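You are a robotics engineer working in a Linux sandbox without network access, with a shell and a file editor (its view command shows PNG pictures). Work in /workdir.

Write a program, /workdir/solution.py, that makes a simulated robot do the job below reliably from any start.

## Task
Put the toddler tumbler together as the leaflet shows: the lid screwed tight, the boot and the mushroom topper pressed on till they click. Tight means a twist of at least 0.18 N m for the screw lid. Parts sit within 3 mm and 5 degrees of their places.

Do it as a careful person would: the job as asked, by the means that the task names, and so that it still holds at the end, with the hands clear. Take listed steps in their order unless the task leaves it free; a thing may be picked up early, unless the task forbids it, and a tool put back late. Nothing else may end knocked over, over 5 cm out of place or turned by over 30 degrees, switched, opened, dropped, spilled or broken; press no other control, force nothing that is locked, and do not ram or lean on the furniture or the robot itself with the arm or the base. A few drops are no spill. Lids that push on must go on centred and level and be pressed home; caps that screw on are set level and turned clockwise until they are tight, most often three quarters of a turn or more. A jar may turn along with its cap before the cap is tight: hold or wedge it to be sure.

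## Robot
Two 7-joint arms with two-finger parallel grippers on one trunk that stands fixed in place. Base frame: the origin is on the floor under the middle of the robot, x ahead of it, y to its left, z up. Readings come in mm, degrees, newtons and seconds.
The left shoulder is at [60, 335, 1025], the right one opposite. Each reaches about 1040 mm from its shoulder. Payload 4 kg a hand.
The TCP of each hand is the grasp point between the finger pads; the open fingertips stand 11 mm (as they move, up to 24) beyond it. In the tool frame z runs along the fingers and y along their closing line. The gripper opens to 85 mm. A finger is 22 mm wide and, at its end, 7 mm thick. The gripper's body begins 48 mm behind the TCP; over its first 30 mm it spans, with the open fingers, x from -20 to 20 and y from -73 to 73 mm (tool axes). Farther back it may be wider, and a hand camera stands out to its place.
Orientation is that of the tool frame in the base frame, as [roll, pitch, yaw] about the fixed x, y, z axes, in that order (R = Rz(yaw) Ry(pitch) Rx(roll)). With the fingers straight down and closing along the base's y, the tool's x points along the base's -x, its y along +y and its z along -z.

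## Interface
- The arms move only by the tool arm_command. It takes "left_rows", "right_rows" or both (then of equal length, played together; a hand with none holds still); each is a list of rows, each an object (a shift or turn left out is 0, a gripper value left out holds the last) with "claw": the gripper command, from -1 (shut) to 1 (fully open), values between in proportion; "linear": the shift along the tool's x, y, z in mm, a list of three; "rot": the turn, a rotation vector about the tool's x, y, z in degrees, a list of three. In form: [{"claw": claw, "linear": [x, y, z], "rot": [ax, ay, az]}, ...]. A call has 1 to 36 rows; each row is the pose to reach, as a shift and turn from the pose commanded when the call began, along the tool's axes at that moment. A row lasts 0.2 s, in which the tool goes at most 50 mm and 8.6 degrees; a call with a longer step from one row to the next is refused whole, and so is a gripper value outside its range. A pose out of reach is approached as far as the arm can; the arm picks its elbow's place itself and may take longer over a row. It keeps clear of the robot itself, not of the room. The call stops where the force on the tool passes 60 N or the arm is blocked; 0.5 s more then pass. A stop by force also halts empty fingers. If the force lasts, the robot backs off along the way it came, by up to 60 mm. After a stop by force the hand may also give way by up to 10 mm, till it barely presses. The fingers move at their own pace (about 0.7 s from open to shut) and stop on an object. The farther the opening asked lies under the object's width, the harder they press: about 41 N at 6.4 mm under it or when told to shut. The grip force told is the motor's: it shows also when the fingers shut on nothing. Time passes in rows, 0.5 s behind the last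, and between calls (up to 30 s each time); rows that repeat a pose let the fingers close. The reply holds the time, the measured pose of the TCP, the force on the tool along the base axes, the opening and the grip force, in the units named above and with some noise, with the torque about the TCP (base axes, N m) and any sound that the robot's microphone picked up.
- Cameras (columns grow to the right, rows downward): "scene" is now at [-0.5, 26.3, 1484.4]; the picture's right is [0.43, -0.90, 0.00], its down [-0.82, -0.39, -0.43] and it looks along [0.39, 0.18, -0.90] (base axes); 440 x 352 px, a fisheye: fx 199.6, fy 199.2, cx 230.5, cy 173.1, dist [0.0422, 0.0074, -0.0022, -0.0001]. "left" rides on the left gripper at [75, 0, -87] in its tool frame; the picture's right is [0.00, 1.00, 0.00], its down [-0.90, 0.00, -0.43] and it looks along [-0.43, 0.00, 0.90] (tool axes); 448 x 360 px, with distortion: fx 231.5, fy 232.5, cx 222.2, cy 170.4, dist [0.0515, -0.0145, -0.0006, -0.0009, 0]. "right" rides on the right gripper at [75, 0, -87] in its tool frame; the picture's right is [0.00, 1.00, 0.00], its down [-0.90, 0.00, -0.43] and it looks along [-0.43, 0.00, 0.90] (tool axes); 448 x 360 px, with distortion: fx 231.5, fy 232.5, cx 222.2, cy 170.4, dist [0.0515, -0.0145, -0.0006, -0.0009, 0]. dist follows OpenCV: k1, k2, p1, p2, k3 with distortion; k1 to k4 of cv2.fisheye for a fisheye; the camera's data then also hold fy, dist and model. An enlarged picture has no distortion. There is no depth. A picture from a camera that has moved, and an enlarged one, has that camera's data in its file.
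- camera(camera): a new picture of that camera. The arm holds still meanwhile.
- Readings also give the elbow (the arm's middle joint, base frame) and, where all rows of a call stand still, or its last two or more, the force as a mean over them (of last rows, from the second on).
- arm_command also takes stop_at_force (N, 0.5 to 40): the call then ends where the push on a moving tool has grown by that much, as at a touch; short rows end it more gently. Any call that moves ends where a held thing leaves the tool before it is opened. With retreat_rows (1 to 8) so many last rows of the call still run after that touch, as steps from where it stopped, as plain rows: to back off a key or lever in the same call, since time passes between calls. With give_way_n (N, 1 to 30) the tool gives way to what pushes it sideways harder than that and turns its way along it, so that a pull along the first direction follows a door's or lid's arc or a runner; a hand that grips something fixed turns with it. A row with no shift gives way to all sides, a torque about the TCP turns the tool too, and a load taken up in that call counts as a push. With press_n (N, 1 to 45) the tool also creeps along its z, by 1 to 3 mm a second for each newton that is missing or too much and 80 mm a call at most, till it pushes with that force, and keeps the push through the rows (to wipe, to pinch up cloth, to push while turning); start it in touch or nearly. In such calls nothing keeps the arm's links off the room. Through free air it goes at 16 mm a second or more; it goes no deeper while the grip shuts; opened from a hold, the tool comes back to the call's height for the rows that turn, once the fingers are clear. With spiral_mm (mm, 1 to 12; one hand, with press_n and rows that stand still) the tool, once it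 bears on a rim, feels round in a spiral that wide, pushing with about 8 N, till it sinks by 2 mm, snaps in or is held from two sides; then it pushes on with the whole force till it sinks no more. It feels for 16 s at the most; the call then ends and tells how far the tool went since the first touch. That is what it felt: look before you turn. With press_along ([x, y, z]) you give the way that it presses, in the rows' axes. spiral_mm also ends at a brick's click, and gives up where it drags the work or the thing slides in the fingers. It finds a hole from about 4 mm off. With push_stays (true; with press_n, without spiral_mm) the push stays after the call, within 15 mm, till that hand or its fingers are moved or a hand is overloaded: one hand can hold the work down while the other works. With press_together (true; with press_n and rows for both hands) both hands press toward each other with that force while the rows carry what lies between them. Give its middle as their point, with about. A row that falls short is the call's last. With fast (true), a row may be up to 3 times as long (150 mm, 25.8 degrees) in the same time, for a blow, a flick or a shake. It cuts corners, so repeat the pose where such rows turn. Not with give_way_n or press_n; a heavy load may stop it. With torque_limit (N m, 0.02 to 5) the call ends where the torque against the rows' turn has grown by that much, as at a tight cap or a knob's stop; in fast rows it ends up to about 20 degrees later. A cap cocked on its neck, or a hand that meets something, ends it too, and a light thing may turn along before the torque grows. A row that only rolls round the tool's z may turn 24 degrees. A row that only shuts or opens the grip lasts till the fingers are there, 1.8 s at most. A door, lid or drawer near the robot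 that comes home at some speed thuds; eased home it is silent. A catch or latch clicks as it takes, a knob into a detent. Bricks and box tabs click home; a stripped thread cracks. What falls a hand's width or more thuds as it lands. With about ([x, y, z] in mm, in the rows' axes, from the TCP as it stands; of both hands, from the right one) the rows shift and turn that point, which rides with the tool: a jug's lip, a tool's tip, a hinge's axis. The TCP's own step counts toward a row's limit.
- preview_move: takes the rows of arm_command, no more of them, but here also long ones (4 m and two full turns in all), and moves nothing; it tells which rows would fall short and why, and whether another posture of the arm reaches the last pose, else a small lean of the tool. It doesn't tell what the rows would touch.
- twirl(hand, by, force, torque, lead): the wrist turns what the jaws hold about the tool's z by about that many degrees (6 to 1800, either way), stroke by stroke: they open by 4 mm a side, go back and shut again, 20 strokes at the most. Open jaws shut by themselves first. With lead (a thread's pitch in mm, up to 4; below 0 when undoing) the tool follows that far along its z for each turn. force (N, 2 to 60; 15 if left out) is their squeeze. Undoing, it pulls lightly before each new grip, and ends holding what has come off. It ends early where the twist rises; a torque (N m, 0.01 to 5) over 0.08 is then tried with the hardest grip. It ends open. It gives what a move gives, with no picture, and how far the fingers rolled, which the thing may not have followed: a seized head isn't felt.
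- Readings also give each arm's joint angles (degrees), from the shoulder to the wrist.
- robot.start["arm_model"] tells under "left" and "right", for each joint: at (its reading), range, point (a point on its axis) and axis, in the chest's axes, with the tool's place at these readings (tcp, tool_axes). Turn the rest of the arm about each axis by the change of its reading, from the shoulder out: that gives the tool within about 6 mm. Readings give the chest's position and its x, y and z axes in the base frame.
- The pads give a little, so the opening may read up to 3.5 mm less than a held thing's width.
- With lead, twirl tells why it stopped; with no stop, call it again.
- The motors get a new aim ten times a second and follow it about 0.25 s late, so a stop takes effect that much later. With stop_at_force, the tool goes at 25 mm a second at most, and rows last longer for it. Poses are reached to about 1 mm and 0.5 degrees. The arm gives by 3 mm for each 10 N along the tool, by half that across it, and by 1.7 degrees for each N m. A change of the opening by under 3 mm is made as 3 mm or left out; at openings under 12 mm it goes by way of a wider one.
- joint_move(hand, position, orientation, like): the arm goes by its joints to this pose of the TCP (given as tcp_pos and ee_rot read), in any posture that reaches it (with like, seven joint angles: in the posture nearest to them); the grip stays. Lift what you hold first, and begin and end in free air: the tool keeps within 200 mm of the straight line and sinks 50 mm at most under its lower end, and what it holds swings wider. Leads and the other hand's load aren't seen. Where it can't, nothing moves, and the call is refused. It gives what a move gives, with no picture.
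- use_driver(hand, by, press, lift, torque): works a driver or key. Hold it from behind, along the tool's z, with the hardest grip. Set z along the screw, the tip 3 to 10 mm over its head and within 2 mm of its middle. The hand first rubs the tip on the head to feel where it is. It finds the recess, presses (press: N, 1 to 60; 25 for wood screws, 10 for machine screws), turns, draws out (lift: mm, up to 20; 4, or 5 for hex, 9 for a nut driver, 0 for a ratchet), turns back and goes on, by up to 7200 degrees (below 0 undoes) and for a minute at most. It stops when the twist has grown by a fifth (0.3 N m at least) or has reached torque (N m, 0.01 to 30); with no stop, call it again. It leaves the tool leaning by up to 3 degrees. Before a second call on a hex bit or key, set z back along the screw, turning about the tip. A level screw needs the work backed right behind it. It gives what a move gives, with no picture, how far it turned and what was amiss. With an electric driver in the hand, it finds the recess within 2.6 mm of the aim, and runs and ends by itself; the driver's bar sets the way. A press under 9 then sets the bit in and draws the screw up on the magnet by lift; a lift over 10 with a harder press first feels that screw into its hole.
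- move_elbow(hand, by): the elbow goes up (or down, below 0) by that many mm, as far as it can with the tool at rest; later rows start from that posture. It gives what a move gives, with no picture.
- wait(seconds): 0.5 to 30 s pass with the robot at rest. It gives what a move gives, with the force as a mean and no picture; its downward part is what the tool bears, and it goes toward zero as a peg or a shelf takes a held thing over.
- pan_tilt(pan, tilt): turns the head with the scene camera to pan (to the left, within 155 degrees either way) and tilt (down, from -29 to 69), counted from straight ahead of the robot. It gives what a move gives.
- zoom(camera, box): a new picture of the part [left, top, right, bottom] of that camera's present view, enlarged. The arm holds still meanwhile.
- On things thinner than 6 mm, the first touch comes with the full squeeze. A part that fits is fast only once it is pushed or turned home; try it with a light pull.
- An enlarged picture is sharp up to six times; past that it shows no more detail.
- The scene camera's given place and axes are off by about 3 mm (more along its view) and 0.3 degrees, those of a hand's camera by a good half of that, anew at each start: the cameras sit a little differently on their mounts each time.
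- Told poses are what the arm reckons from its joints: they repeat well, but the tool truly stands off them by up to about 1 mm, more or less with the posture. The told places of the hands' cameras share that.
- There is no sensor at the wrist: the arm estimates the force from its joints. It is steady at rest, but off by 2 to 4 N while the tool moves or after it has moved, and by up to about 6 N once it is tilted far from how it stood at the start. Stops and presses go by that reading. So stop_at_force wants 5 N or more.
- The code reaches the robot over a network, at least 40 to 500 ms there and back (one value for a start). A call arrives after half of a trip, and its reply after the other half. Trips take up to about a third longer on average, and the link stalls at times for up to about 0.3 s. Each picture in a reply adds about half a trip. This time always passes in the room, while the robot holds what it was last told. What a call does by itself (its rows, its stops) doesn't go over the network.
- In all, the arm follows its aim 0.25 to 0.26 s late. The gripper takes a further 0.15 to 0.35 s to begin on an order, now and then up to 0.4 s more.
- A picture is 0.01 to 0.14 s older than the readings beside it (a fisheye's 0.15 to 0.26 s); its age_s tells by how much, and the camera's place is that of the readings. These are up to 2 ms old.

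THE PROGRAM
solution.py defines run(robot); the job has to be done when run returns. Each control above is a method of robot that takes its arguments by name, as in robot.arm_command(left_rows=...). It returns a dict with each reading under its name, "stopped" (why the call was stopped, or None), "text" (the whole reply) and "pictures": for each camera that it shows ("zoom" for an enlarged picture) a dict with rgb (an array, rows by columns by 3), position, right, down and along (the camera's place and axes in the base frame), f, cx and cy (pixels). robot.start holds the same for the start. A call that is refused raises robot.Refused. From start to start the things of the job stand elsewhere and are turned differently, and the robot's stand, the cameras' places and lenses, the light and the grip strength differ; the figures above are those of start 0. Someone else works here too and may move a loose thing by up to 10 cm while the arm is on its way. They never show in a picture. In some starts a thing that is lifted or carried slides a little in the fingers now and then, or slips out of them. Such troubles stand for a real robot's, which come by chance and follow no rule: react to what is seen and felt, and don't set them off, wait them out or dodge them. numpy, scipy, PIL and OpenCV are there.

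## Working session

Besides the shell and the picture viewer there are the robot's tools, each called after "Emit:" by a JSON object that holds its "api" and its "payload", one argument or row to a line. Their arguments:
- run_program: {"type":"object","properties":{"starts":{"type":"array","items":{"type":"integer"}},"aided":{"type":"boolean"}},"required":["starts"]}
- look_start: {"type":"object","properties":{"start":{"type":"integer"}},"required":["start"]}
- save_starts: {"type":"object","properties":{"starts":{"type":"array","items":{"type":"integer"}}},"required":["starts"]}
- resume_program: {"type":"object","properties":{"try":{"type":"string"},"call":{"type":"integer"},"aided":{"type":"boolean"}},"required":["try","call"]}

Start 0 reads:
time_s: 0.0
left_tcp_pos: [425.9, 173.3, 1065.5]
left_ee_rot: [-180.0, 0.0, -180.0]
left_contact_force: [0.0, 0.0, 0.0]
left_ft_torque: [0.0, 0.0, 0.0]
left_opening: 85.2
left_grip_force: 0.1
left_joint angles: [1.7, 14.3, -27.7, 88.1, 6.8, 79.2, 150.1]
left_elbow: [161.9, 333.0, 1433.0]
right_tcp_pos: [435.6, -147.1, 1109.5]
right_ee_rot: [-179.9, 0.2, 179.9]
right_contact_force: [0.0, 0.0, 0.0]
right_ft_torque: [0.0, 0.0, 0.0]
right_opening: 85.2
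right_grip_force: 0.0
right_joint angles: [3.8, 16.8, -31.2, 77.5, 8.7, 87.9, 145.8]
right_elbow: [177.9, -327.8, 1429.0]
chest position: [-0.0, -0.2, 1024.7]
chest axes: [[1.0, 0.0, 0.0], [0.0, 1.0, 0.0], [0.0, 0.0, 1.0]]
head pan, tilt: [25.3, 64.4]
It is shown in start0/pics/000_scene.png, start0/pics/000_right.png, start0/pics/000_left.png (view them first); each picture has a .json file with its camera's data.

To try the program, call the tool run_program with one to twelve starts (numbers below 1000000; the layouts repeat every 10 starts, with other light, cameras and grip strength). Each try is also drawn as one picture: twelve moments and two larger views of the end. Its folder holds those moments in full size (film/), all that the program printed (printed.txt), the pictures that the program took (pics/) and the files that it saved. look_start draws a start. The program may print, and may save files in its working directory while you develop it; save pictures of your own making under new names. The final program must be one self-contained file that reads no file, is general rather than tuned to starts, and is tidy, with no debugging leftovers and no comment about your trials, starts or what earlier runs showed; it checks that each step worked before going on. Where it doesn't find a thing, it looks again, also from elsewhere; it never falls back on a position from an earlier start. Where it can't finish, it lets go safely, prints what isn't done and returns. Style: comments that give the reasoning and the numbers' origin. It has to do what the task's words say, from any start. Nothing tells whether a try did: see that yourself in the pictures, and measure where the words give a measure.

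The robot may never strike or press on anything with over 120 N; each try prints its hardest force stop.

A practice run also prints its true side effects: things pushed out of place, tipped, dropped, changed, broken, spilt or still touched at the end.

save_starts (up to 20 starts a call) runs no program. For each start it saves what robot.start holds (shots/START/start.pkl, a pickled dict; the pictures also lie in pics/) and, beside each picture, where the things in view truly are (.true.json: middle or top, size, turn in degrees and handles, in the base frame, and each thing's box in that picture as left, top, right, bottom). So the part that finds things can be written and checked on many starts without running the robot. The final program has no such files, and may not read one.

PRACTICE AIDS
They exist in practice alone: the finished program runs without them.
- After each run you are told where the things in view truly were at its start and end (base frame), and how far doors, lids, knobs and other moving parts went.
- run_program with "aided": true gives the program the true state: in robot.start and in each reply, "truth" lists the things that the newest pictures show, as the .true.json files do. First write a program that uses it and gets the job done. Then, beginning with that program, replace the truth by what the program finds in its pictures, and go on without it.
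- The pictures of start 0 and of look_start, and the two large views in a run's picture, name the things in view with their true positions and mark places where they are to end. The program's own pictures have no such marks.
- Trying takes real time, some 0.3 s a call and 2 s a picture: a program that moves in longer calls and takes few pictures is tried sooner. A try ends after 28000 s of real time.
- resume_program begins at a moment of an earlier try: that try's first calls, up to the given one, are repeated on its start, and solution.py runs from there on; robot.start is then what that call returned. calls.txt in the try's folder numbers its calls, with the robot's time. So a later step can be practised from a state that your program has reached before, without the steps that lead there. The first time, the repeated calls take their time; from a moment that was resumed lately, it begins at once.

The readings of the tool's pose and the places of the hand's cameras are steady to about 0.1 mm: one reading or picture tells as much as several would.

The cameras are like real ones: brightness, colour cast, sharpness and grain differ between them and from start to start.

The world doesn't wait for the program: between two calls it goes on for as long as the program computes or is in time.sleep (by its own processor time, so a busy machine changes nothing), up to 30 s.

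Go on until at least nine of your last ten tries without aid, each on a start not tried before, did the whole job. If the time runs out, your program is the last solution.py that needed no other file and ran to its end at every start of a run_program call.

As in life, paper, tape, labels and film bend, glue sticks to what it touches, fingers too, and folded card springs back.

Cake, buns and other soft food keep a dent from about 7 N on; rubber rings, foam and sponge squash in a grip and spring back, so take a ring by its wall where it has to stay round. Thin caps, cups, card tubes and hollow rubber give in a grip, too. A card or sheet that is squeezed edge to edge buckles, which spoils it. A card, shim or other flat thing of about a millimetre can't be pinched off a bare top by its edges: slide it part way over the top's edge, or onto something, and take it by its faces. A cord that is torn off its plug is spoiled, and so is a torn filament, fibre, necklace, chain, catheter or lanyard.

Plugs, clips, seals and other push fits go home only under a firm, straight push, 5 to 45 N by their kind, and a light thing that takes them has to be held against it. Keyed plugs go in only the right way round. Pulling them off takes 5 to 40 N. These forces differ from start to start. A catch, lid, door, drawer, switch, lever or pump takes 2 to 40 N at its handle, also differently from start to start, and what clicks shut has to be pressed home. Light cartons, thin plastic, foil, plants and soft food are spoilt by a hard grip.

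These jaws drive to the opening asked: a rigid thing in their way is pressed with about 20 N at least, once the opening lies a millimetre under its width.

```bash
cd /workdir; ls -laR . | head -60; for f in start0/pics/*.json; do echo $f; cat $f; echo; done; nproc; free -g; python3 -V
```

```text
.:
total 16
drwxr-xr-x  4 agent agent 4096 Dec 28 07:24 .
drwxr-xr-x 22 root  root  4096 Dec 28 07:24 ..
drwxr-xr-x  2 agent agent 4096 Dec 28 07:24 pics
drwxr-xr-x  3 agent agent 4096 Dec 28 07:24 start0

./pics:
total 8
drwxr-xr-x 2 agent agent 4096 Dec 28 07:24 .
drwxr-xr-x 4 agent agent 4096 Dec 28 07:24 ..

./start0:
total 12
drwxr-xr-x 3 agent agent 4096 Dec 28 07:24 .
drwxr-xr-x 4 agent agent 4096 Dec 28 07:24 ..
drwxr-xr-x 2 agent agent 4096 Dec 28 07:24 pics

./start0/pics:
total 748
drwxr-xr-x 2 agent agent   4096 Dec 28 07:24 .
drwxr-xr-x 3 agent agent   4096 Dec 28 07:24 ..
-rw-r--r-- 1 agent agent    275 Jan  1  1970 000_left.json
-rw-r--r-- 1 agent agent 255435 Jan  1  1970 000_left.png
-rw-r--r-- 1 agent agent    274 Jan  1  1970 000_right.json
-rw-r--r-- 1 agent agent 205439 Jan  1  1970 000_right.png
-rw-r--r-- 1 agent agent    271 Jan  1  1970 000_scene.json
-rw-r--r-- 1 agent agent 276282 Jan  1  1970 000_scene.png
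start0/pics/000_left.json
{"position": [350.5, 173.3, 1152.3], "right": [0.0006, 1.0, -0.0002], "down": [0.9019, -0.0005, 0.4319], "along": [0.4319, -0.0004, -0.9019], "f": 231.5, "cx": 222.2, "cy": 170.4, "fy": 232.5, "dist": [0.0515, -0.0145, -0.0006, -0.0009, 0], "model": "radial", "age_s": 0.021}
start0/pics/000_right.json
{"position": [360.8, -147.1, 1195.8], "right": [0.0017, 1.0, -0.0015], "down": [0.901, -0.0009, 0.4339], "along": [0.4339, -0.0022, -0.901], "f": 231.5, "cx": 222.2, "cy": 170.4, "fy": 232.5, "dist": [0.0515, -0.0145, -0.0006, -0.0009, 0], "model": "radial", "age_s": 0.039}
start0/pics/000_scene.json
{"position": [-0.5, 26.3, 1484.4], "right": [0.4278, -0.9039, 0.0], "down": [-0.8154, -0.3859, -0.4316], "along": [0.3901, 0.1846, -0.9021], "f": 199.6, "cx": 230.5, "cy": 173.1, "fy": 199.2, "dist": [0.0422, 0.0074, -0.0022, -0.0001], "model": "fisheye", "age_s": 0.178}
2
               total        used        free      shared  buff/cache   available
Mem:               3           0           3           0           0           3
Swap:              0           0           0
Python 3.13.15
```

View /workdir/start0/pics/000_scene.png

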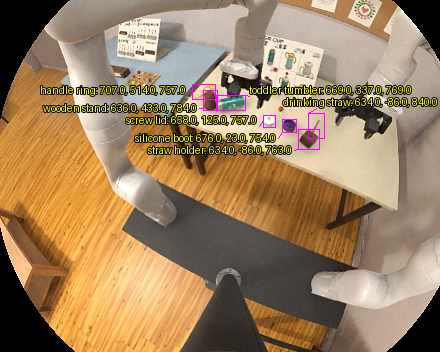

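View /workdir/start0/pics/000_right.png

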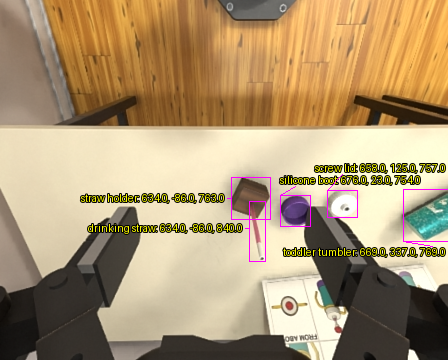

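View /workdir/start0/pics/000_left.png

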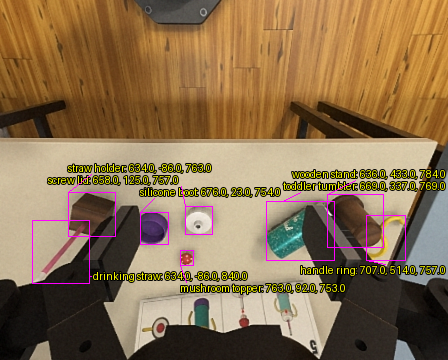

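Emit:
{"api": "save_starts", "payload": {
  "starts": [0,1,2,3,4,5,6,7,8,9,10,11,12,13,14,15,16,17,18,19]
}}

```text
shots/0: start.pkl, pics/000_scene.true.json, pics/000_right.true.json, pics/000_left.true.json
shots/1: start.pkl, pics/000_scene.true.json, pics/000_right.true.json, pics/000_left.true.json
shots/2: start.pkl, pics/000_scene.true.json, pics/000_right.true.json, pics/000_left.true.json
shots/3: start.pkl, pics/000_scene.true.json, pics/000_right.true.json, pics/000_left.true.json
shots/4: start.pkl, pics/000_scene.true.json, pics/000_right.true.json, pics/000_left.true.json
shots/5: start.pkl, pics/000_scene.true.json, pics/000_right.true.json, pics/000_left.true.json
shots/6: start.pkl, pics/000_scene.true.json, pics/000_right.true.json, pics/000_left.true.json
shots/7: start.pkl, pics/000_scene.true.json, pics/000_right.true.json, pics/000_left.true.json
shots/8: start.pkl, pics/000_scene.true.json, pics/000_right.true.json, pics/000_left.true.json
shots/9: start.pkl, pics/000_scene.true.json, pics/000_right.true.json, pics/000_left.true.json
shots/10: start.pkl, pics/000_scene.true.json, pics/000_right.true.json, pics/000_left.true.json
shots/11: start.pkl, pics/000_scene.true.json, pics/000_right.true.json, pics/000_left.true.json
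shots/12: start.pkl, pics/000_scene.true.json, pics/000_right.true.json, pics/000_left.true.json
shots/13: start.pkl, pics/000_scene.true.json, pics/000_right.true.json, pics/000_left.true.json
shots/14: start.pkl, pics/000_scene.true.json, pics/000_right.true.json, pics/000_left.true.json
shots/15: start.pkl, pics/000_scene.true.json, pics/000_right.true.json, pics/000_left.true.json
shots/16: start.pkl, pics/000_scene.true.json, pics/000_right.true.json, pics/000_left.true.json
shots/17: start.pkl, pics/000_scene.true.json, pics/000_right.true.json, pics/000_left.true.json
shots/18: start.pkl, pics/000_scene.true.json, pics/000_right.true.json, pics/000_left.true.json
shots/19: start.pkl, pics/000_scene.true.json, pics/000_right.true.json, pics/000_left.true.json
```

Emit:
{"api": "look_start", "payload": {
  "start": 1
}}

```text
time_s: 0.0
left_tcp_pos: [456.2, 295.5, 1030.3]
left_ee_rot: [180.0, 0.0, 179.9]
left_contact_force: [0.0, 0.0, 0.0]
left_ft_torque: [0.0, 0.0, 0.0]
left_opening: 85.2
left_grip_force: 0.0
left_joint angles: [132.0, -47.2, 79.8, 95.7, 46.4, 93.6, 126.9]
left_elbow: [271.9, 549.0, 1315.1]
right_tcp_pos: [447.6, -103.0, 1083.9]
right_ee_rot: [-180.0, 0.0, 180.0]
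right_contact_force: [0.0, 0.0, 0.0]
right_ft_torque: [0.0, 0.0, 0.0]
right_opening: 85.2
right_grip_force: 0.0
right_joint angles: [13.6, 20.9, -25.1, 75.7, 8.7, 85.2, 142.0]
right_elbow: [205.0, -301.1, 1419.0]
chest position: [0.1, 0.1, 1024.8]
chest axes: [[1.0, -0.0004, 0.0], [0.0004, 1.0, 0.0], [0.0, 0.0, 1.0]]
head pan, tilt: [14.0, 25.2]
pictures: runs/002_start1/pics/000_scene.png, runs/002_start1/pics/000_right.png, runs/002_start1/pics/000_left.png
```

```bash
cd /workdir; ls -R shots/0 runs; python3 -c "
import json,pickle
for c in ['scene','left','right']:
    print(c); 
    d=json.load(open(f'shots/0/pics/000_{c}.true.json'))
    print(json.dumps(d))
s=pickle.load(open('shots/0/start.pkl','rb'))
for k,v in s.items():
    if k=='pictures':
        for c,p in v.items(): print(c,{a:(b if a!='rgb' else b.shape) for a,b in p.items()})
    else: print(k,repr(v))
"
```

```text
runs:
002_start1

runs/002_start1:
pics

runs/002_start1/pics:
000_left.json
000_left.png
000_right.json
000_right.png
000_scene.json
000_scene.png

shots/0:
pics
start.pkl

shots/0/pics:
000_left.json
000_left.png
000_left.true.json
000_right.json
000_right.png
000_right.true.json
000_scene.json
000_scene.png
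000_scene.true.json
scene
{"time_s": 0.0, "things": [{"name": "silicone boot", "centre": [676.0, 23.0, 754.0], "size": [66.0, 66.0, 28.0], "yaw": 41.0, "tilt": 0, "foot_top_z": [740.0, 768.0], "box": [282, 119, 296, 132]}, {"name": "handle ring", "centre": [707.0, 514.0, 757.0], "size": [141.0, 62.0, 76.0], "yaw": -19.0, "tilt": 67, "foot_top_z": [714.0, 800.0], "box": [192, 84, 215, 99]}, {"name": "drinking straw", "centre": [634.0, -86.0, 840.0], "size": [8.0, 8.0, 188.0], "yaw": -112.0, "tilt": 0, "foot_top_z": [746.0, 934.0], "box": [308, 113, 324, 138]}, {"name": "toddler tumbler", "centre": [669.0, 337.0, 769.0], "size": [58.0, 58.0, 136.0], "yaw": 132.0, "tilt": 90, "foot_top_z": [740.0, 798.0], "box": [216, 95, 245, 110]}, {"name": "screw lid", "centre": [658.0, 125.0, 757.0], "size": [57.0, 57.0, 34.0], "yaw": -112.0, "tilt": 0, "foot_top_z": [740.0, 774.0], "box": [263, 115, 275, 127]}, {"name": "mushroom topper", "centre": [763.0, 92.0, 753.0], "size": [29.0, 29.0, 27.0], "yaw": -12.0, "tilt": 0, "foot_top_z": [740.0, 767.0]}, {"name": "straw holder", "centre": [634.0, -86.0, 763.0], "size": [60.0, 60.0, 46.0], "yaw": -112.0, "tilt": 0, "foot_top_z": [740.0, 786.0], "box": [298, 129, 319, 149]}, {"name": "wooden stand", "centre": [636.0, 433.0, 784.0], "size": [72.0, 72.0, 89.0], "yaw": -61.0, "tilt": 0, "foot_top_z": [740.0, 829.0], "box": [203, 90, 217, 110]}]}
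left
{"time_s": 0.0, "things": [{"name": "silicone boot", "centre": [676.0, 23.0, 754.0], "size": [66.0, 66.0, 28.0], "yaw": 41.0, "tilt": 0, "foot_top_z": [740.0, 768.0], "box": [140, 212, 168, 244]}, {"name": "handle ring", "centre": [707.0, 514.0, 757.0], "size": [141.0, 62.0, 76.0], "yaw": -19.0, "tilt": 67, "foot_top_z": [714.0, 800.0], "box": [366, 215, 405, 260]}, {"name": "drinking straw", "centre": [634.0, -86.0, 840.0], "size": [8.0, 8.0, 188.0], "yaw": -112.0, "tilt": 0, "foot_top_z": [746.0, 934.0], "box": [32, 220, 89, 283]}, {"name": "toddler tumbler", "centre": [669.0, 337.0, 769.0], "size": [58.0, 58.0, 136.0], "yaw": 132.0, "tilt": 90, "foot_top_z": [740.0, 798.0], "box": [266, 201, 334, 260]}, {"name": "screw lid", "centre": [658.0, 125.0, 757.0], "size": [57.0, 57.0, 34.0], "yaw": -112.0, "tilt": 0, "foot_top_z": [740.0, 774.0], "box": [185, 206, 212, 234]}, {"name": "mushroom topper", "centre": [763.0, 92.0, 753.0], "size": [29.0, 29.0, 27.0], "yaw": -12.0, "tilt": 0, "foot_top_z": [740.0, 767.0], "box": [180, 250, 193, 265]}, {"name": "straw holder", "centre": [634.0, -86.0, 763.0], "size": [60.0, 60.0, 46.0], "yaw": -112.0, "tilt": 0, "foot_top_z": [740.0, 786.0], "box": [68, 192, 115, 236]}, {"name": "wooden stand", "centre": [636.0, 433.0, 784.0], "size": [72.0, 72.0, 89.0], "yaw": -61.0, "tilt": 0, "foot_top_z": [740.0, 829.0], "box": [327, 194, 383, 247]}]}
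right
{"time_s": 0.0, "things": [{"name": "silicone boot", "centre": [676.0, 23.0, 754.0], "size": [66.0, 66.0, 28.0], "yaw": 41.0, "tilt": 0, "foot_top_z": [740.0, 768.0], "box": [280, 195, 310, 226]}, {"name": "handle ring", "centre": [707.0, 514.0, 757.0], "size": [141.0, 62.0, 76.0], "yaw": -19.0, "tilt": 67, "foot_top_z": [714.0, 800.0]}, {"name": "drinking straw", "centre": [634.0, -86.0, 840.0], "size": [8.0, 8.0, 188.0], "yaw": -112.0, "tilt": 0, "foot_top_z": [746.0, 934.0], "box": [249, 201, 265, 261]}, {"name": "toddler tumbler", "centre": [669.0, 337.0, 769.0], "size": [58.0, 58.0, 136.0], "yaw": 132.0, "tilt": 90, "foot_top_z": [740.0, 798.0], "box": [403, 189, 462, 241]}, {"name": "screw lid", "centre": [658.0, 125.0, 757.0], "size": [57.0, 57.0, 34.0], "yaw": -112.0, "tilt": 0, "foot_top_z": [740.0, 774.0], "box": [327, 190, 357, 217]}, {"name": "mushroom topper", "centre": [763.0, 92.0, 753.0], "size": [29.0, 29.0, 27.0], "yaw": -12.0, "tilt": 0, "foot_top_z": [740.0, 767.0]}, {"name": "straw holder", "centre": [634.0, -86.0, 763.0], "size": [60.0, 60.0, 46.0], "yaw": -112.0, "tilt": 0, "foot_top_z": [740.0, 786.0], "box": [231, 177, 270, 219]}, {"name": "wooden stand", "centre": [636.0, 433.0, 784.0], "size": [72.0, 72.0, 89.0], "yaw": -61.0, "tilt": 0, "foot_top_z": [740.0, 829.0]}]}
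stopped None
text 'time_s: 0.0\nleft_tcp_pos: [425.9, 173.3, 1065.5]\nleft_ee_rot: [-180.0, 0.0, -180.0]\nleft_contact_force: [0.0, 0.0, 0.0]\nleft_ft_torque: [0.0, 0.0, 0.0]\nleft_opening: 85.2\nleft_grip_force: 0.1\nleft_joint angles: [1.7, 14.3, -27.7, 88.1, 6.8, 79.2, 150.1]\nleft_elbow: [161.9, 333.0, 1433.0]\nright_tcp_pos: [435.6, -147.1, 1109.5]\nright_ee_rot: [-179.9, 0.2, 179.9]\nright_contact_force: [0.0, 0.0, 0.0]\nright_ft_torque: [0.0, 0.0, 0.0]\nright_opening: 85.2\nright_grip_force: 0.0\nright_joint angles: [3.8, 16.8, -31.2, 77.5, 8.7, 87.9, 145.8]\nright_elbow: [177.9, -327.8, 1429.0]\nchest position: [-0.0, -0.2, 1024.7]\nchest axes: [[1.0, 0.0, 0.0], [0.0, 1.0, 0.0], [0.0, 0.0, 1.0]]\nhead pan, tilt: [25.3, 64.4]'
time_s 0.0
left_tcp_pos [425.9, 173.3, 1065.5]
left_ee_rot [-180.0, 0.0, -180.0]
left_contact_force [0.0, 0.0, 0.0]
left_ft_torque [0.0, 0.0, 0.0]
left_opening 85.2
left_grip_force 0.1
left_joint angles [1.7, 14.3, -27.7, 88.1, 6.8, 79.2, 150.1]
left_elbow [161.9, 333.0, 1433.0]
right_tcp_pos [435.6, -147.1, 1109.5]
right_ee_rot [-179.9, 0.2, 179.9]
right_contact_force [0.0, 0.0, 0.0]
right_ft_torque [0.0, 0.0, 0.0]
right_opening 85.2
right_grip_force 0.0
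right_joint angles [3.8, 16.8, -31.2, 77.5, 8.7, 87.9, 145.8]
right_elbow [177.9, -327.8, 1429.0]
chest position [-0.0, -0.2, 1024.7]
chest axes [[1.0, 0.0, 0.0], [0.0, 1.0, 0.0], [0.0, 0.0, 1.0]]
head pan, tilt [25.3, 64.4]
scene {'position': array([-5.0000e-01,  2.6300e+01,  1.4844e+03]), 'right': array([ 0.4278, -0.9039,  0.    ]), 'down': array([-0.8154, -0.3859, -0.4316]), 'along': array([ 0.3901,  0.1846, -0.9021]), 'f': 199.6, 'cx': 230.5, 'cy': 173.1, 'fy': 199.2, 'dist': array([ 0.0422,  0.0074, -0.0022, -0.0001]), 'model': 'fisheye', 'age_s': 0.178, 'rgb': (352, 440, 3)}
right {'position': array([ 360.8, -147.1, 1195.8]), 'right': array([ 0.0017,  1.    , -0.0015]), 'down': array([ 9.010e-01, -9.000e-04,  4.339e-01]), 'along': array([ 0.4339, -0.0022, -0.901 ]), 'f': 231.5, 'cx': 222.2, 'cy': 170.4, 'fy': 232.5, 'dist': array([ 0.0515, -0.0145, -0.0006, -0.0009,  0.    ]), 'model': 'radial', 'age_s': 0.039, 'rgb': (360, 448, 3)}
left {'position': array([ 350.5,  173.3, 1152.3]), 'right': array([ 6.e-04,  1.e+00, -2.e-04]), 'down': array([ 9.019e-01, -5.000e-04,  4.319e-01]), 'along': array([ 4.319e-01, -4.000e-04, -9.019e-01]), 'f': 231.5, 'cx': 222.2, 'cy': 170.4, 'fy': 232.5, 'dist': array([ 0.0515, -0.0145, -0.0006, -0.0009,  0.    ]), 'model': 'radial', 'age_s': 0.021, 'rgb': (360, 448, 3)}
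arm_model {'left': {'at': [1.67, 14.35, -27.73, 88.11, 6.76, 79.19, 150.07], 'range': [[-175.0, 175.0], [-126.0, 126.0], [-175.0, 175.0], [2.0, 145.0], [-175.0, 175.0], [-117.0, 117.0], [-175.0, 175.0]], 'point': [[60.0, 330.0, -128.4], [60.2, 335.4, 0.0], [112.5, 340.2, 203.8], [161.5, 333.2, 408.4], [336.0, 225.5, 370.1], [426.1, 173.4, 350.2], [426.0, 173.3, 182.8]], 'axis': [[0.0, 0.0, -1.0], [0.0291, 0.9996, 0.0], [0.2477, -0.0072, 0.9688], [0.4763, 0.8717, -0.1153], [0.8514, -0.49, -0.1873], [0.4989, 0.8667, 0.0003], [0.0004, 0.0001, -1.0]], 'slides': [False, False, False, False, False, False, False], 'tcp': [426.1, 173.3, 40.7], 'tool_axes': [[-1.0, 0.0, -0.0004], [0.0, 1.0, 0.0001], [0.0004, 0.0001, -1.0]]}, 'right': {'at': [3.78, 16.78, -31.16, 77.52, 8.74, 87.94, 145.79], 'range': [[-175.0, 175.0], [-126.0, 126.0], [-175.0, 175.0], [2.0, 145.0], [-175.0, 175.0], [-117.0, 117.0], [-175.0, 175.0]], 'point': [[60.0, -330.0, -128.4], [60.4, -335.4, 0.0], [121.4, -337.7, 201.4], [178.5, -328.5, 403.8], [347.4, -206.3, 397.6], [434.9, -146.8, 393.9], [435.3, -146.8, 226.5]], 'axis': [[0.0, 0.0, 1.0], [-0.0659, 0.9978, 0.0], [-0.2881, -0.019, -0.9574], [-0.5507, 0.8212, 0.1494], [-0.8271, -0.5609, 0.0343], [-0.5613, 0.8276, -0.0025], [-0.0028, 0.0011, 1.0]], 'slides': [False, False, False, False, False, False, False], 'tcp': [435.7, -147.0, 84.4], 'tool_axes': [[-1.0, 0.0011, -0.0028], [0.0011, 1.0, -0.0011], [0.0028, -0.0011, -1.0]]}}
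```

View /workdir/runs/002_start1/pics/000_scene.png

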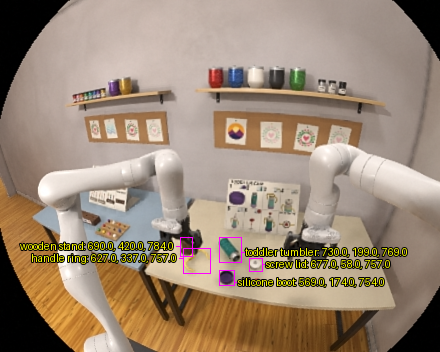

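```bash
cd /workdir; cat > lay.py <<'E'
import json,pickle
for s in range(20):
    T={}
    for c in ['scene','left','right']:
        for t in json.load(open(f'shots/{s}/pics/000_{c}.true.json'))['things']: T[t['name']]=t
    st=pickle.load(open(f'shots/{s}/start.pkl','rb'))
    print(s,st['left_tcp_pos'],st['left_ee_rot'],st['right_tcp_pos'],st['right_ee_rot'],st['head pan, tilt'], st['chest position'])
    for n in sorted(T):
        t=T[n]; print('   ',n.ljust(18),t['centre'],t['size'],t['yaw'],t['tilt'],t['foot_top_z'],{k:v for k,v in t.items() if k not in('name','centre','size','yaw','tilt','foot_top_z','box')})
E
python3 lay.py
```

```text
0 [425.9, 173.3, 1065.5] [-180.0, 0.0, -180.0] [435.6, -147.1, 1109.5] [-179.9, 0.2, 179.9] [25.3, 64.4] [-0.0, -0.2, 1024.7]
    drinking straw     [634.0, -86.0, 840.0] [8.0, 8.0, 188.0] -112.0 0 [746.0, 934.0] {}
    handle ring        [707.0, 514.0, 757.0] [141.0, 62.0, 76.0] -19.0 67 [714.0, 800.0] {}
    mushroom topper    [763.0, 92.0, 753.0] [29.0, 29.0, 27.0] -12.0 0 [740.0, 767.0] {}
    screw lid          [658.0, 125.0, 757.0] [57.0, 57.0, 34.0] -112.0 0 [740.0, 774.0] {}
    silicone boot      [676.0, 23.0, 754.0] [66.0, 66.0, 28.0] 41.0 0 [740.0, 768.0] {}
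    straw holder       [634.0, -86.0, 763.0] [60.0, 60.0, 46.0] -112.0 0 [740.0, 786.0] {}
    toddler tumbler    [669.0, 337.0, 769.0] [58.0, 58.0, 136.0] 132.0 90 [740.0, 798.0] {}
    wooden stand       [636.0, 433.0, 784.0] [72.0, 72.0, 89.0] -61.0 0 [740.0, 829.0] {}
1 [456.2, 295.5, 1030.3] [180.0, 0.0, 179.9] [447.6, -103.0, 1083.9] [-180.0, 0.0, 180.0] [14.0, 25.2] [0.1, 0.1, 1024.8]
    drinking straw     [810.0, -143.0, 840.0] [8.0, 8.0, 188.0] -56.0 0 [746.0, 934.0] {}
    handle ring        [627.0, 337.0, 757.0] [141.0, 62.0, 76.0] -22.0 67 [714.0, 800.0] {}
    mushroom topper    [577.0, 36.0, 753.0] [29.0, 29.0, 27.0] -118.0 0 [740.0, 767.0] {}
    screw lid          [677.0, 58.0, 757.0] [57.0, 57.0, 34.0] -58.0 0 [740.0, 774.0] {}
    silicone boot      [569.0, 174.0, 754.0] [66.0, 66.0, 28.0] 10.0 0 [740.0, 768.0] {}
    toddler tumbler    [730.0, 199.0, 769.0] [58.0, 58.0, 136.0] -136.0 90 [740.0, 798.0] {}
    wooden stand       [690.0, 420.0, 784.0] [72.0, 72.0, 89.0] -90.0 0 [740.0, 829.0] {}
2 [449.1, 99.1, 1046.8] [180.0, 0.0, 179.9] [478.3, -257.8, 1059.4] [180.0, 0.0, 179.9] [21.7, 38.9] [-0.1, 0.0, 1024.8]
    drinking straw     [631.0, -103.0, 840.0] [8.0, 8.0, 188.0] -113.0 0 [746.0, 934.0] {}
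    handle ring        [781.0, 54.0, 757.0] [141.0, 62.0, 76.0] 80.0 67 [714.0, 800.0] {}
    mushroom topper    [716.0, -107.0, 753.0] [29.0, 29.0, 27.0] 72.0 0 [740.0, 767.0] {}
    screw lid          [714.0, -191.0, 757.0] [57.0, 57.0, 34.0] -82.0 0 [740.0, 774.0] {}
    silicone boot      [565.0, 39.0, 754.0] [66.0, 66.0, 28.0] 55.0 0 [740.0, 768.0] {}
    straw holder       [631.0, -103.0, 763.0] [60.0, 60.0, 46.0] -113.0 0 [740.0, 786.0] {}
    toddler tumbler    [692.0, 209.0, 769.0] [58.0, 58.0, 136.0] 174.0 90 [740.0, 798.0] {}
    wooden stand       [690.0, 370.0, 784.0] [72.0, 72.0, 89.0] -90.0 0 [740.0, 829.0] {}
3 [405.7, 216.1, 1093.4] [-180.0, 0.0, 180.0] [423.8, -180.0, 1083.8] [179.8, 0.0, 179.9] [3.6, 38.9] [0.2, 0.0, 1024.8]
    drinking straw     [602.0, -64.0, 840.0] [8.0, 8.0, 188.0] -53.0 0 [746.0, 934.0] {}
    handle ring        [764.0, 201.0, 757.0] [141.0, 62.0, 76.0] 91.0 67 [714.0, 800.0] {}
    mushroom topper    [695.0, 58.0, 753.0] [29.0, 29.0, 27.0] 120.0 0 [740.0, 767.0] {}
    screw lid          [806.0, 25.0, 757.0] [57.0, 57.0, 34.0] -90.0 0 [740.0, 774.0] {}
    silicone boot      [572.0, 46.0, 754.0] [66.0, 66.0, 28.0] -37.0 0 [740.0, 768.0] {}
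    straw holder       [601.0, -64.0, 763.0] [60.0, 60.0, 46.0] -53.0 0 [740.0, 786.0] {}
    toddler tumbler    [680.0, 225.0, 769.0] [58.0, 58.0, 136.0] -87.0 90 [740.0, 798.0] {}
4 [518.0, 163.0, 1025.6] [-180.0, 0.0, 180.0] [500.9, -210.9, 1018.5] [180.0, 0.0, 179.9] [19.2, 51.8] [-0.0, 0.0, 1024.8]
    drinking straw     [715.0, -118.0, 840.0] [8.0, 8.0, 188.0] -60.0 0 [746.0, 934.0] {}
    handle ring        [597.0, 313.0, 757.0] [141.0, 62.0, 76.0] 111.0 67 [714.0, 800.0] {}
    mushroom topper    [754.0, 27.0, 753.0] [29.0, 29.0, 27.0] 85.0 0 [740.0, 767.0] {}
    screw lid          [617.0, -146.0, 757.0] [57.0, 57.0, 34.0] -109.0 0 [740.0, 774.0] {}
    silicone boot      [643.0, 6.0, 754.0] [66.0, 66.0, 28.0] 7.0 0 [740.0, 768.0] {}
    straw holder       [715.0, -118.0, 763.0] [60.0, 60.0, 46.0] -60.0 0 [740.0, 786.0] {}
    toddler tumbler    [612.0, 161.0, 769.0] [58.0, 58.0, 136.0] -64.0 90 [740.0, 798.0] {}
    wooden stand       [586.0, 308.0, 784.0] [72.0, 72.0, 89.0] -117.0 0 [740.0, 829.0] {}
5 [429.4, 164.4, 1087.6] [-179.9, 0.0, 179.9] [488.5, -238.3, 1014.5] [-180.0, 0.1, 179.9] [-5.9, 48.5] [-0.1, 0.1, 1024.8]
    drinking straw     [700.0, -189.0, 840.0] [8.0, 8.0, 188.0] -83.0 0 [746.0, 934.0] {}
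    handle ring        [555.0, 283.0, 757.0] [141.0, 62.0, 76.0] -146.0 67 [714.0, 800.0] {}
    mushroom topper    [750.0, 53.0, 753.0] [29.0, 29.0, 27.0] 45.0 0 [740.0, 767.0] {}
    screw lid          [646.0, 60.0, 757.0] [57.0, 57.0, 34.0] 110.0 0 [740.0, 774.0] {}
    silicone boot      [593.0, -51.0, 754.0] [66.0, 66.0, 28.0] -89.0 0 [740.0, 768.0] {}
    straw holder       [700.0, -189.0, 763.0] [60.0, 60.0, 46.0] -83.0 0 [740.0, 786.0] {}
    toddler tumbler    [709.0, 286.0, 769.0] [58.0, 58.0, 136.0] 76.0 90 [740.0, 798.0] {}
6 [497.2, 219.8, 1002.4] [-180.0, 0.0, -180.0] [496.6, -220.1, 1036.5] [-180.0, 0.0, 180.0] [-15.5, 57.2] [-0.0, 0.0, 1024.8]
    drinking straw     [626.0, -154.0, 840.0] [8.0, 8.0, 188.0] -89.0 0 [746.0, 934.0] {}
    handle ring        [647.0, 340.0, 757.0] [141.0, 62.0, 76.0] -169.0 67 [714.0, 800.0] {}
    mushroom topper    [680.0, 222.0, 753.0] [29.0, 29.0, 27.0] -131.0 0 [740.0, 767.0] {}
    screw lid          [838.0, 174.0, 757.0] [57.0, 57.0, 34.0] 3.0 0 [740.0, 774.0] {}
    silicone boot      [600.0, 43.0, 754.0] [66.0, 66.0, 28.0] 97.0 0 [740.0, 768.0] {}
    straw holder       [626.0, -154.0, 763.0] [60.0, 60.0, 46.0] -89.0 0 [740.0, 786.0] {}
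    toddler tumbler    [688.0, -57.0, 769.0] [58.0, 58.0, 136.0] 4.0 90 [740.0, 798.0] {}
    wooden stand       [597.0, 434.0, 784.0] [72.0, 72.0, 89.0] -113.0 0 [740.0, 829.0] {}
7 [481.8, 250.5, 1046.6] [180.0, 0.0, 179.9] [498.8, -217.2, 1060.7] [179.9, 0.1, 179.9] [26.7, 35.9] [0.1, 0.1, 1024.7]
    drinking straw     [734.0, -103.0, 840.0] [8.0, 8.0, 188.0] -94.0 0 [746.0, 934.0] {}
    handle ring        [590.0, 311.0, 757.0] [141.0, 62.0, 76.0] -146.0 67 [714.0, 800.0] {}
    mushroom topper    [690.0, 158.0, 753.0] [29.0, 29.0, 27.0] -47.0 0 [740.0, 767.0] {}
    screw lid          [562.0, 109.0, 757.0] [57.0, 57.0, 34.0] 93.0 0 [740.0, 774.0] {}
    silicone boot      [606.0, 10.0, 754.0] [66.0, 66.0, 28.0] 113.0 0 [740.0, 768.0] {}
    straw holder       [734.0, -103.0, 763.0] [60.0, 60.0, 46.0] -94.0 0 [740.0, 786.0] {}
    toddler tumbler    [727.0, 29.0, 769.0] [58.0, 58.0, 136.0] -121.0 90 [740.0, 798.0] {}
    wooden stand       [690.0, 420.0, 784.0] [72.0, 72.0, 89.0] -90.0 0 [740.0, 829.0] {}
8 [315.0, 567.5, 1062.9] [-180.0, 0.0, 180.0] [510.0, -186.7, 1024.5] [-180.0, 0.1, 180.0] [19.8, 46.4] [-0.1, -0.1, 1024.7]
    drinking straw     [714.0, -169.0, 840.0] [8.0, 8.0, 188.0] -94.0 0 [746.0, 934.0] {}
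    handle ring        [555.0, 270.0, 757.0] [141.0, 62.0, 76.0] -155.0 67 [714.0, 800.0] {}
    mushroom topper    [816.0, 201.0, 753.0] [29.0, 29.0, 27.0] 23.0 0 [740.0, 767.0] {}
    screw lid          [709.0, 119.0, 757.0] [57.0, 57.0, 34.0] 141.0 0 [740.0, 774.0] {}
    silicone boot      [623.0, 10.0, 754.0] [66.0, 66.0, 28.0] 119.0 0 [740.0, 768.0] {}
    straw holder       [714.0, -169.0, 763.0] [60.0, 60.0, 46.0] -94.0 0 [740.0, 786.0] {}
    toddler tumbler    [745.0, 294.0, 769.0] [58.0, 58.0, 136.0] 15.0 90 [740.0, 798.0] {}
9 [431.4, 159.9, 1103.8] [-180.0, 0.0, -180.0] [463.6, -284.2, 1022.9] [179.9, 0.1, 179.9] [29.5, 43.2] [0.1, -0.2, 1024.6]
    drinking straw     [724.0, -126.0, 840.0] [8.0, 8.0, 188.0] -117.0 0 [746.0, 934.0] {}
    handle ring        [609.0, 245.0, 757.0] [141.0, 62.0, 76.0] 128.0 67 [714.0, 800.0] {}
    mushroom topper    [632.0, 125.0, 753.0] [29.0, 29.0, 27.0] 124.0 0 [740.0, 767.0] {}
    screw lid          [580.0, -160.0, 757.0] [57.0, 57.0, 34.0] -13.0 0 [740.0, 774.0] {}
    silicone boot      [624.0, 2.0, 754.0] [66.0, 66.0, 28.0] 113.0 0 [740.0, 768.0] {}
    straw holder       [724.0, -125.0, 763.0] [60.0, 60.0, 46.0] -117.0 0 [740.0, 786.0] {}
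    toddler tumbler    [764.0, 0.0, 769.0] [58.0, 58.0, 136.0] -42.0 90 [740.0, 798.0] {}
10 [428.1, 167.6, 1088.8] [-180.0, 0.0, -180.0] [520.2, -159.5, 1038.8] [-180.0, 0.1, 179.7] [2.9, 54.9] [0.0, -0.2, 1024.7]
    drinking straw     [634.0, -86.0, 840.0] [8.0, 8.0, 188.0] -112.0 0 [746.0, 934.0] {}
    handle ring        [708.0, 514.0, 757.0] [141.0, 62.0, 76.0] -19.0 67 [714.0, 800.0] {}
    mushroom topper    [763.0, 92.0, 753.0] [29.0, 29.0, 27.0] -12.0 0 [740.0, 767.0] {}
    screw lid          [658.0, 124.0, 757.0] [57.0, 57.0, 34.0] -112.0 0 [740.0, 774.0] {}
    silicone boot      [676.0, 23.0, 754.0] [66.0, 66.0, 28.0] 41.0 0 [740.0, 768.0] {}
    straw holder       [634.0, -86.0, 763.0] [60.0, 60.0, 46.0] -112.0 0 [740.0, 786.0] {}
    toddler tumbler    [669.0, 337.0, 769.0] [58.0, 58.0, 136.0] 132.0 90 [740.0, 798.0] {}
11 [488.7, 310.0, 1058.3] [-180.0, 0.1, 180.0] [500.6, -211.2, 1012.7] [180.0, 0.0, 180.0] [27.2, 39.8] [0.1, -0.0, 1024.7]
    drinking straw     [810.0, -143.0, 840.0] [8.0, 8.0, 188.0] -56.0 0 [746.0, 934.0] {}
    handle ring        [627.0, 337.0, 757.0] [141.0, 62.0, 76.0] -22.0 67 [714.0, 800.0] {}
    mushroom topper    [577.0, 36.0, 753.0] [29.0, 29.0, 27.0] -118.0 0 [740.0, 767.0] {}
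    screw lid          [677.0, 58.0, 757.0] [57.0, 57.0, 34.0] -58.0 0 [740.0, 774.0] {}
    silicone boot      [569.0, 174.0, 754.0] [66.0, 66.0, 28.0] 10.0 0 [740.0, 768.0] {}
    straw holder       [810.0, -143.0, 763.0] [60.0, 60.0, 46.0] -56.0 0 [740.0, 786.0] {}
    toddler tumbler    [730.0, 199.0, 769.0] [58.0, 58.0, 136.0] -136.0 90 [740.0, 798.0] {}
    wooden stand       [690.0, 420.0, 784.0] [72.0, 72.0, 89.0] -90.0 0 [740.0, 829.0] {}
12 [447.7, 103.7, 1109.8] [-180.0, -0.1, 179.9] [494.4, -225.2, 1007.9] [-180.0, 0.0, 179.9] [0.5, 28.5] [0.0, -0.1, 1024.7]
    drinking straw     [631.0, -103.0, 840.0] [8.0, 8.0, 188.0] -113.0 0 [746.0, 934.0] {}
    handle ring        [781.0, 54.0, 757.0] [141.0, 62.0, 76.0] 80.0 67 [714.0, 800.0] {}
    mushroom topper    [716.0, -107.0, 753.0] [29.0, 29.0, 27.0] 72.0 0 [740.0, 767.0] {}
    screw lid          [714.0, -191.0, 757.0] [57.0, 57.0, 34.0] -82.0 0 [740.0, 774.0] {}
    silicone boot      [565.0, 39.0, 754.0] [66.0, 66.0, 28.0] 55.0 0 [740.0, 768.0] {}
    straw holder       [631.0, -103.0, 763.0] [60.0, 60.0, 46.0] -113.0 0 [740.0, 786.0] {}
    toddler tumbler    [692.0, 209.0, 769.0] [58.0, 58.0, 136.0] 174.0 90 [740.0, 798.0] {}
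13 [512.3, 179.3, 1006.5] [-180.0, 0.0, 179.9] [498.3, -217.9, 1019.7] [-180.0, 0.1, 179.9] [4.4, 46.8] [-0.0, 0.0, 1025.0]
    drinking straw     [602.0, -64.0, 840.0] [8.0, 8.0, 188.0] -53.0 0 [746.0, 934.0] {}
    handle ring        [764.0, 200.0, 757.0] [141.0, 62.0, 76.0] 91.0 67 [714.0, 800.0] {}
    mushroom topper    [695.0, 58.0, 753.0] [29.0, 29.0, 27.0] 120.0 0 [740.0, 767.0] {}
    screw lid          [806.0, 25.0, 757.0] [57.0, 57.0, 34.0] -90.0 0 [740.0, 774.0] {}
    silicone boot      [573.0, 46.0, 754.0] [66.0, 66.0, 28.0] -37.0 0 [740.0, 768.0] {}
    straw holder       [601.0, -64.0, 763.0] [60.0, 60.0, 46.0] -53.0 0 [740.0, 786.0] {}
    toddler tumbler    [680.0, 225.0, 769.0] [58.0, 58.0, 136.0] -87.0 90 [740.0, 798.0] {}
    wooden stand       [690.0, 420.0, 784.0] [72.0, 72.0, 89.0] -90.0 0 [740.0, 829.0] {}
14 [430.2, 162.0, 1102.0] [-180.0, 0.0, 179.9] [494.0, -226.9, 1048.1] [-180.0, 0.1, 179.9] [16.3, 51.0] [0.1, 0.0, 1025.0]
    drinking straw     [715.0, -118.0, 840.0] [8.0, 8.0, 188.0] -60.0 0 [746.0, 934.0] {}
    handle ring        [597.0, 313.0, 757.0] [141.0, 62.0, 76.0] 111.0 67 [714.0, 800.0] {}
    mushroom topper    [754.0, 27.0, 753.0] [29.0, 29.0, 27.0] 85.0 0 [740.0, 767.0] {}
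    screw lid          [617.0, -146.0, 757.0] [57.0, 57.0, 34.0] -109.0 0 [740.0, 774.0] {}
    silicone boot      [643.0, 6.0, 754.0] [66.0, 66.0, 28.0] 7.0 0 [740.0, 768.0] {}
    straw holder       [715.0, -118.0, 763.0] [60.0, 60.0, 46.0] -60.0 0 [740.0, 786.0] {}
    toddler tumbler    [612.0, 161.0, 769.0] [58.0, 58.0, 136.0] -64.0 90 [740.0, 798.0] {}
    wooden stand       [586.0, 308.0, 784.0] [72.0, 72.0, 89.0] -117.0 0 [740.0, 829.0] {}
15 [524.5, 143.7, 1022.1] [-180.0, 0.1, -180.0] [460.0, -289.3, 1035.5] [180.0, 0.0, 179.9] [30.1, 46.3] [0.0, -0.0, 1024.8]
    drinking straw     [700.0, -189.0, 840.0] [8.0, 8.0, 188.0] -83.0 0 [746.0, 934.0] {}
    handle ring        [555.0, 283.0, 757.0] [141.0, 62.0, 76.0] -146.0 67 [714.0, 800.0] {}
    mushroom topper    [750.0, 53.0, 753.0] [29.0, 29.0, 27.0] 45.0 0 [740.0, 767.0] {}
    screw lid          [646.0, 60.0, 757.0] [57.0, 57.0, 34.0] 110.0 0 [740.0, 774.0] {}
    silicone boot      [593.0, -51.0, 754.0] [66.0, 66.0, 28.0] -89.0 0 [740.0, 768.0] {}
    straw holder       [700.0, -189.0, 763.0] [60.0, 60.0, 46.0] -83.0 0 [740.0, 786.0] {}
    toddler tumbler    [709.0, 286.0, 769.0] [58.0, 58.0, 136.0] 76.0 90 [740.0, 798.0] {}
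    wooden stand       [690.0, 420.0, 784.0] [72.0, 72.0, 89.0] -90.0 0 [740.0, 829.0] {}
16 [503.8, 203.6, 1037.0] [180.0, 0.1, -180.0] [421.8, -183.1, 1097.8] [179.9, 0.1, 180.0] [19.8, 55.3] [0.1, -0.0, 1024.6]
    drinking straw     [626.0, -154.0, 840.0] [8.0, 8.0, 188.0] -89.0 0 [746.0, 934.0] {}
    handle ring        [646.0, 340.0, 757.0] [141.0, 62.0, 76.0] -169.0 67 [714.0, 800.0] {}
    mushroom topper    [680.0, 222.0, 753.0] [29.0, 29.0, 27.0] -131.0 0 [740.0, 767.0] {}
    screw lid          [838.0, 174.0, 757.0] [57.0, 57.0, 34.0] 3.0 0 [740.0, 774.0] {}
    silicone boot      [600.0, 43.0, 754.0] [66.0, 66.0, 28.0] 97.0 0 [740.0, 768.0] {}
    straw holder       [626.0, -154.0, 763.0] [60.0, 60.0, 46.0] -89.0 0 [740.0, 786.0] {}
    toddler tumbler    [688.0, -56.0, 769.0] [58.0, 58.0, 136.0] 4.0 90 [740.0, 798.0] {}
    wooden stand       [596.0, 434.0, 784.0] [72.0, 72.0, 89.0] -113.0 0 [740.0, 829.0] {}
17 [500.0, 210.9, 1054.5] [180.0, -0.1, -180.0] [418.9, -188.8, 1072.8] [179.9, 0.0, -179.9] [-14.7, 56.7] [-0.1, 0.2, 1024.8]
    drinking straw     [734.0, -103.0, 840.0] [8.0, 8.0, 188.0] -94.0 0 [746.0, 934.0] {}
    handle ring        [590.0, 311.0, 757.0] [141.0, 62.0, 76.0] -146.0 67 [714.0, 800.0] {}
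    mushroom topper    [690.0, 158.0, 753.0] [29.0, 29.0, 27.0] -47.0 0 [740.0, 767.0] {}
    screw lid          [562.0, 109.0, 757.0] [57.0, 57.0, 34.0] 93.0 0 [740.0, 774.0] {}
    silicone boot      [606.0, 10.0, 754.0] [66.0, 66.0, 28.0] 113.0 0 [740.0, 768.0] {}
    toddler tumbler    [727.0, 29.0, 769.0] [58.0, 58.0, 136.0] -121.0 90 [740.0, 798.0] {}
    wooden stand       [690.0, 420.0, 784.0] [72.0, 72.0, 89.0] -90.0 0 [740.0, 829.0] {}
18 [314.6, 568.1, 1097.4] [179.9, 0.1, -179.8] [513.7, -177.9, 1027.7] [-180.0, 0.0, 179.9] [18.2, 61.0] [-0.3, -0.2, 1024.8]
    drinking straw     [714.0, -169.0, 840.0] [8.0, 8.0, 188.0] -94.0 0 [746.0, 934.0] {}
    handle ring        [555.0, 270.0, 757.0] [141.0, 62.0, 76.0] -155.0 67 [714.0, 800.0] {}
    mushroom topper    [816.0, 201.0, 753.0] [29.0, 29.0, 27.0] 23.0 0 [740.0, 767.0] {}
    screw lid          [709.0, 119.0, 757.0] [57.0, 57.0, 34.0] 141.0 0 [740.0, 774.0] {}
    silicone boot      [623.0, 10.0, 754.0] [66.0, 66.0, 28.0] 119.0 0 [740.0, 768.0] {}
    straw holder       [714.0, -169.0, 763.0] [60.0, 60.0, 46.0] -94.0 0 [740.0, 786.0] {}
    toddler tumbler    [745.0, 294.0, 769.0] [58.0, 58.0, 136.0] 15.0 90 [740.0, 798.0] {}
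19 [524.9, 140.4, 1024.4] [180.0, 0.0, 179.9] [452.7, -301.3, 1045.2] [180.0, 0.1, 179.9] [7.5, 28.8] [0.2, -0.1, 1024.9]
    drinking straw     [724.0, -126.0, 840.0] [8.0, 8.0, 188.0] -117.0 0 [746.0, 934.0] {}
    handle ring        [609.0, 245.0, 757.0] [141.0, 62.0, 76.0] 128.0 67 [714.0, 800.0] {}
    mushroom topper    [632.0, 125.0, 753.0] [29.0, 29.0, 27.0] 124.0 0 [740.0, 767.0] {}
    screw lid          [580.0, -160.0, 757.0] [57.0, 57.0, 34.0] -13.0 0 [740.0, 774.0] {}
    silicone boot      [624.0, 2.0, 754.0] [66.0, 66.0, 28.0] 113.0 0 [740.0, 768.0] {}
    straw holder       [724.0, -125.0, 763.0] [60.0, 60.0, 46.0] -117.0 0 [740.0, 786.0] {}
    toddler tumbler    [764.0, 0.0, 769.0] [58.0, 58.0, 136.0] -42.0 90 [740.0, 798.0] {}
    wooden stand       [690.0, 420.0, 784.0] [72.0, 72.0, 89.0] -90.0 0 [740.0, 829.0] {}
```

```bash
cd /workdir; cat > solution.py <<'E'
import numpy as np
def run(robot):
    r=robot.pan_tilt(pan=5,tilt=35)
    print(r['text']); print(r.keys(), r['pictures'].keys())
    r=robot.camera(camera='scene')
    print(r['text'])
    r=robot.zoom(camera='scene',box=[170,110,300,214])
    print(r['text']); print({k:(v if k!='rgb' else v.shape) for k,v in r['pictures']['zoom'].items()})
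E
```

```text
(no output)
```

Emit:
{"api": "run_program", "payload": {
  "starts": [1],
  "aided": true
}}

```text
start 1: the program ran to its end; ended at 2 s after 3 calls; force stops 0; side effects: none; picture: runs/003_start1/film.png
truly, at the start (base frame, mm): silicone boot middle [569.0, 174.0, 754.0], turned 10.0 degrees; handle ring middle [627.0, 337.0, 757.0], turned -22.0 degrees; drinking straw middle [810.0, -143.0, 840.0], turned -56.0 degrees; toddler tumbler middle [730.0, 199.0, 769.0], turned -136.0 degrees; screw lid middle [677.0, 58.0, 757.0], turned -58.0 degrees; mushroom topper middle [577.0, 36.0, 753.0], turned -118.0 degrees; wooden stand middle [690.0, 420.0, 784.0], turned -90.0 degrees
truly, at the end (base frame, mm): silicone boot middle [569.0, 174.0, 754.0], turned 10.0 degrees; handle ring middle [627.0, 337.0, 757.0], turned -22.0 degrees; drinking straw middle [810.0, -143.0, 840.0], turned -56.0 degrees; toddler tumbler middle [730.0, 199.0, 769.0], turned -136.0 degrees; screw lid middle [677.0, 58.0, 757.0], turned -58.0 degrees; mushroom topper middle [577.0, 36.0, 753.0], turned -118.0 degrees; wooden stand middle [690.0, 420.0, 784.0], turned -90.0 degrees
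time_s: 1.2
left_tcp_pos: [456.1, 295.6, 1030.3]
left_ee_rot: [180.0, 0.0, 179.9]
left_contact_force: [0.0, -0.1, 0.0]
left_ft_torque: [0.01, 0.0, 0.0]
left_opening: 85.2
left_grip_force: 0.1
left_joint angles: [132.0, -47.2, 79.8, 95.7, 46.4, 93.6, 127.0]
left_elbow: [271.9, 549.0, 1315.1]
right_tcp_pos: [447.7, -102.9, 1083.9]
right_ee_rot: [-180.0, 0.0, 180.0]
right_contact_force: [0.0, 0.0, 0.0]
right_ft_torque: [0.0, -0.01, 0.02]
right_opening: 85.2
right_grip_force: 0.0
right_joint angles: [13.6, 20.9, -25.1, 75.8, 8.7, 85.2, 142.0]
right_elbow: [205.0, -301.1, 1419.0]
chest position: [0.1, 0.1, 1024.8]
chest axes: [[1.0, 0.0, 0.0], [0.0, 1.0, 0.0], [0.0, 0.0, 1.0]]
head pan, tilt: [5.1, 34.9]
dict_keys(['stopped', 'text', 'time_s', 'left_tcp_pos', 'left_ee_rot', 'left_contact_force', 'left_ft_torque', 'left_opening', 'left_grip_force', 'left_joint angles', 'left_elbow', 'right_tcp_pos', 'right_ee_rot', 'right_contact_force', 'right_ft_torque', 'right_opening', 'right_grip_force', 'right_joint angles', 'right_elbow', 'chest position', 'chest axes', 'head pan, tilt', 'truth', 'pictures']) dict_keys([])
taken
3.18 times; it has an f, cx and cy of its own
{'position': array([  31.8,    7.8, 1523.8]), 'right': array([ 0.0883, -0.9961,  0.    ]), 'down': array([-0.5706, -0.0506, -0.8197]), 'along': array([ 0.8165,  0.0724, -0.5728]), 'f': 634.6, 'cx': 203.6, 'cy': 258.9, 'age_s': 0.19, 'rgb': (440, 440, 3)}
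```

```bash
cd /workdir; ls -R runs/003_start1; cat runs/003_start1/calls.txt
```

```text
runs/003_start1:
calls.txt
film
film.png
pics
printed.txt
solution.py

runs/003_start1/film:
00_0s.png
01_0s.png
02_0s.png
03_1s.png
04_1s.png
05_1s.png
06_1s.png
07_1s.png
08_1s.png
09_2s.png
10_2s.png
11_2s.png

runs/003_start1/pics:
000_left.json
000_left.png
000_right.json
000_right.png
000_scene.json
000_scene.png
002_scene.json
002_scene.png
003_zoom.json
003_zoom.png
1 1.2 s pan_tilt
2 1.3 s camera
3 1.5 s zoom
```

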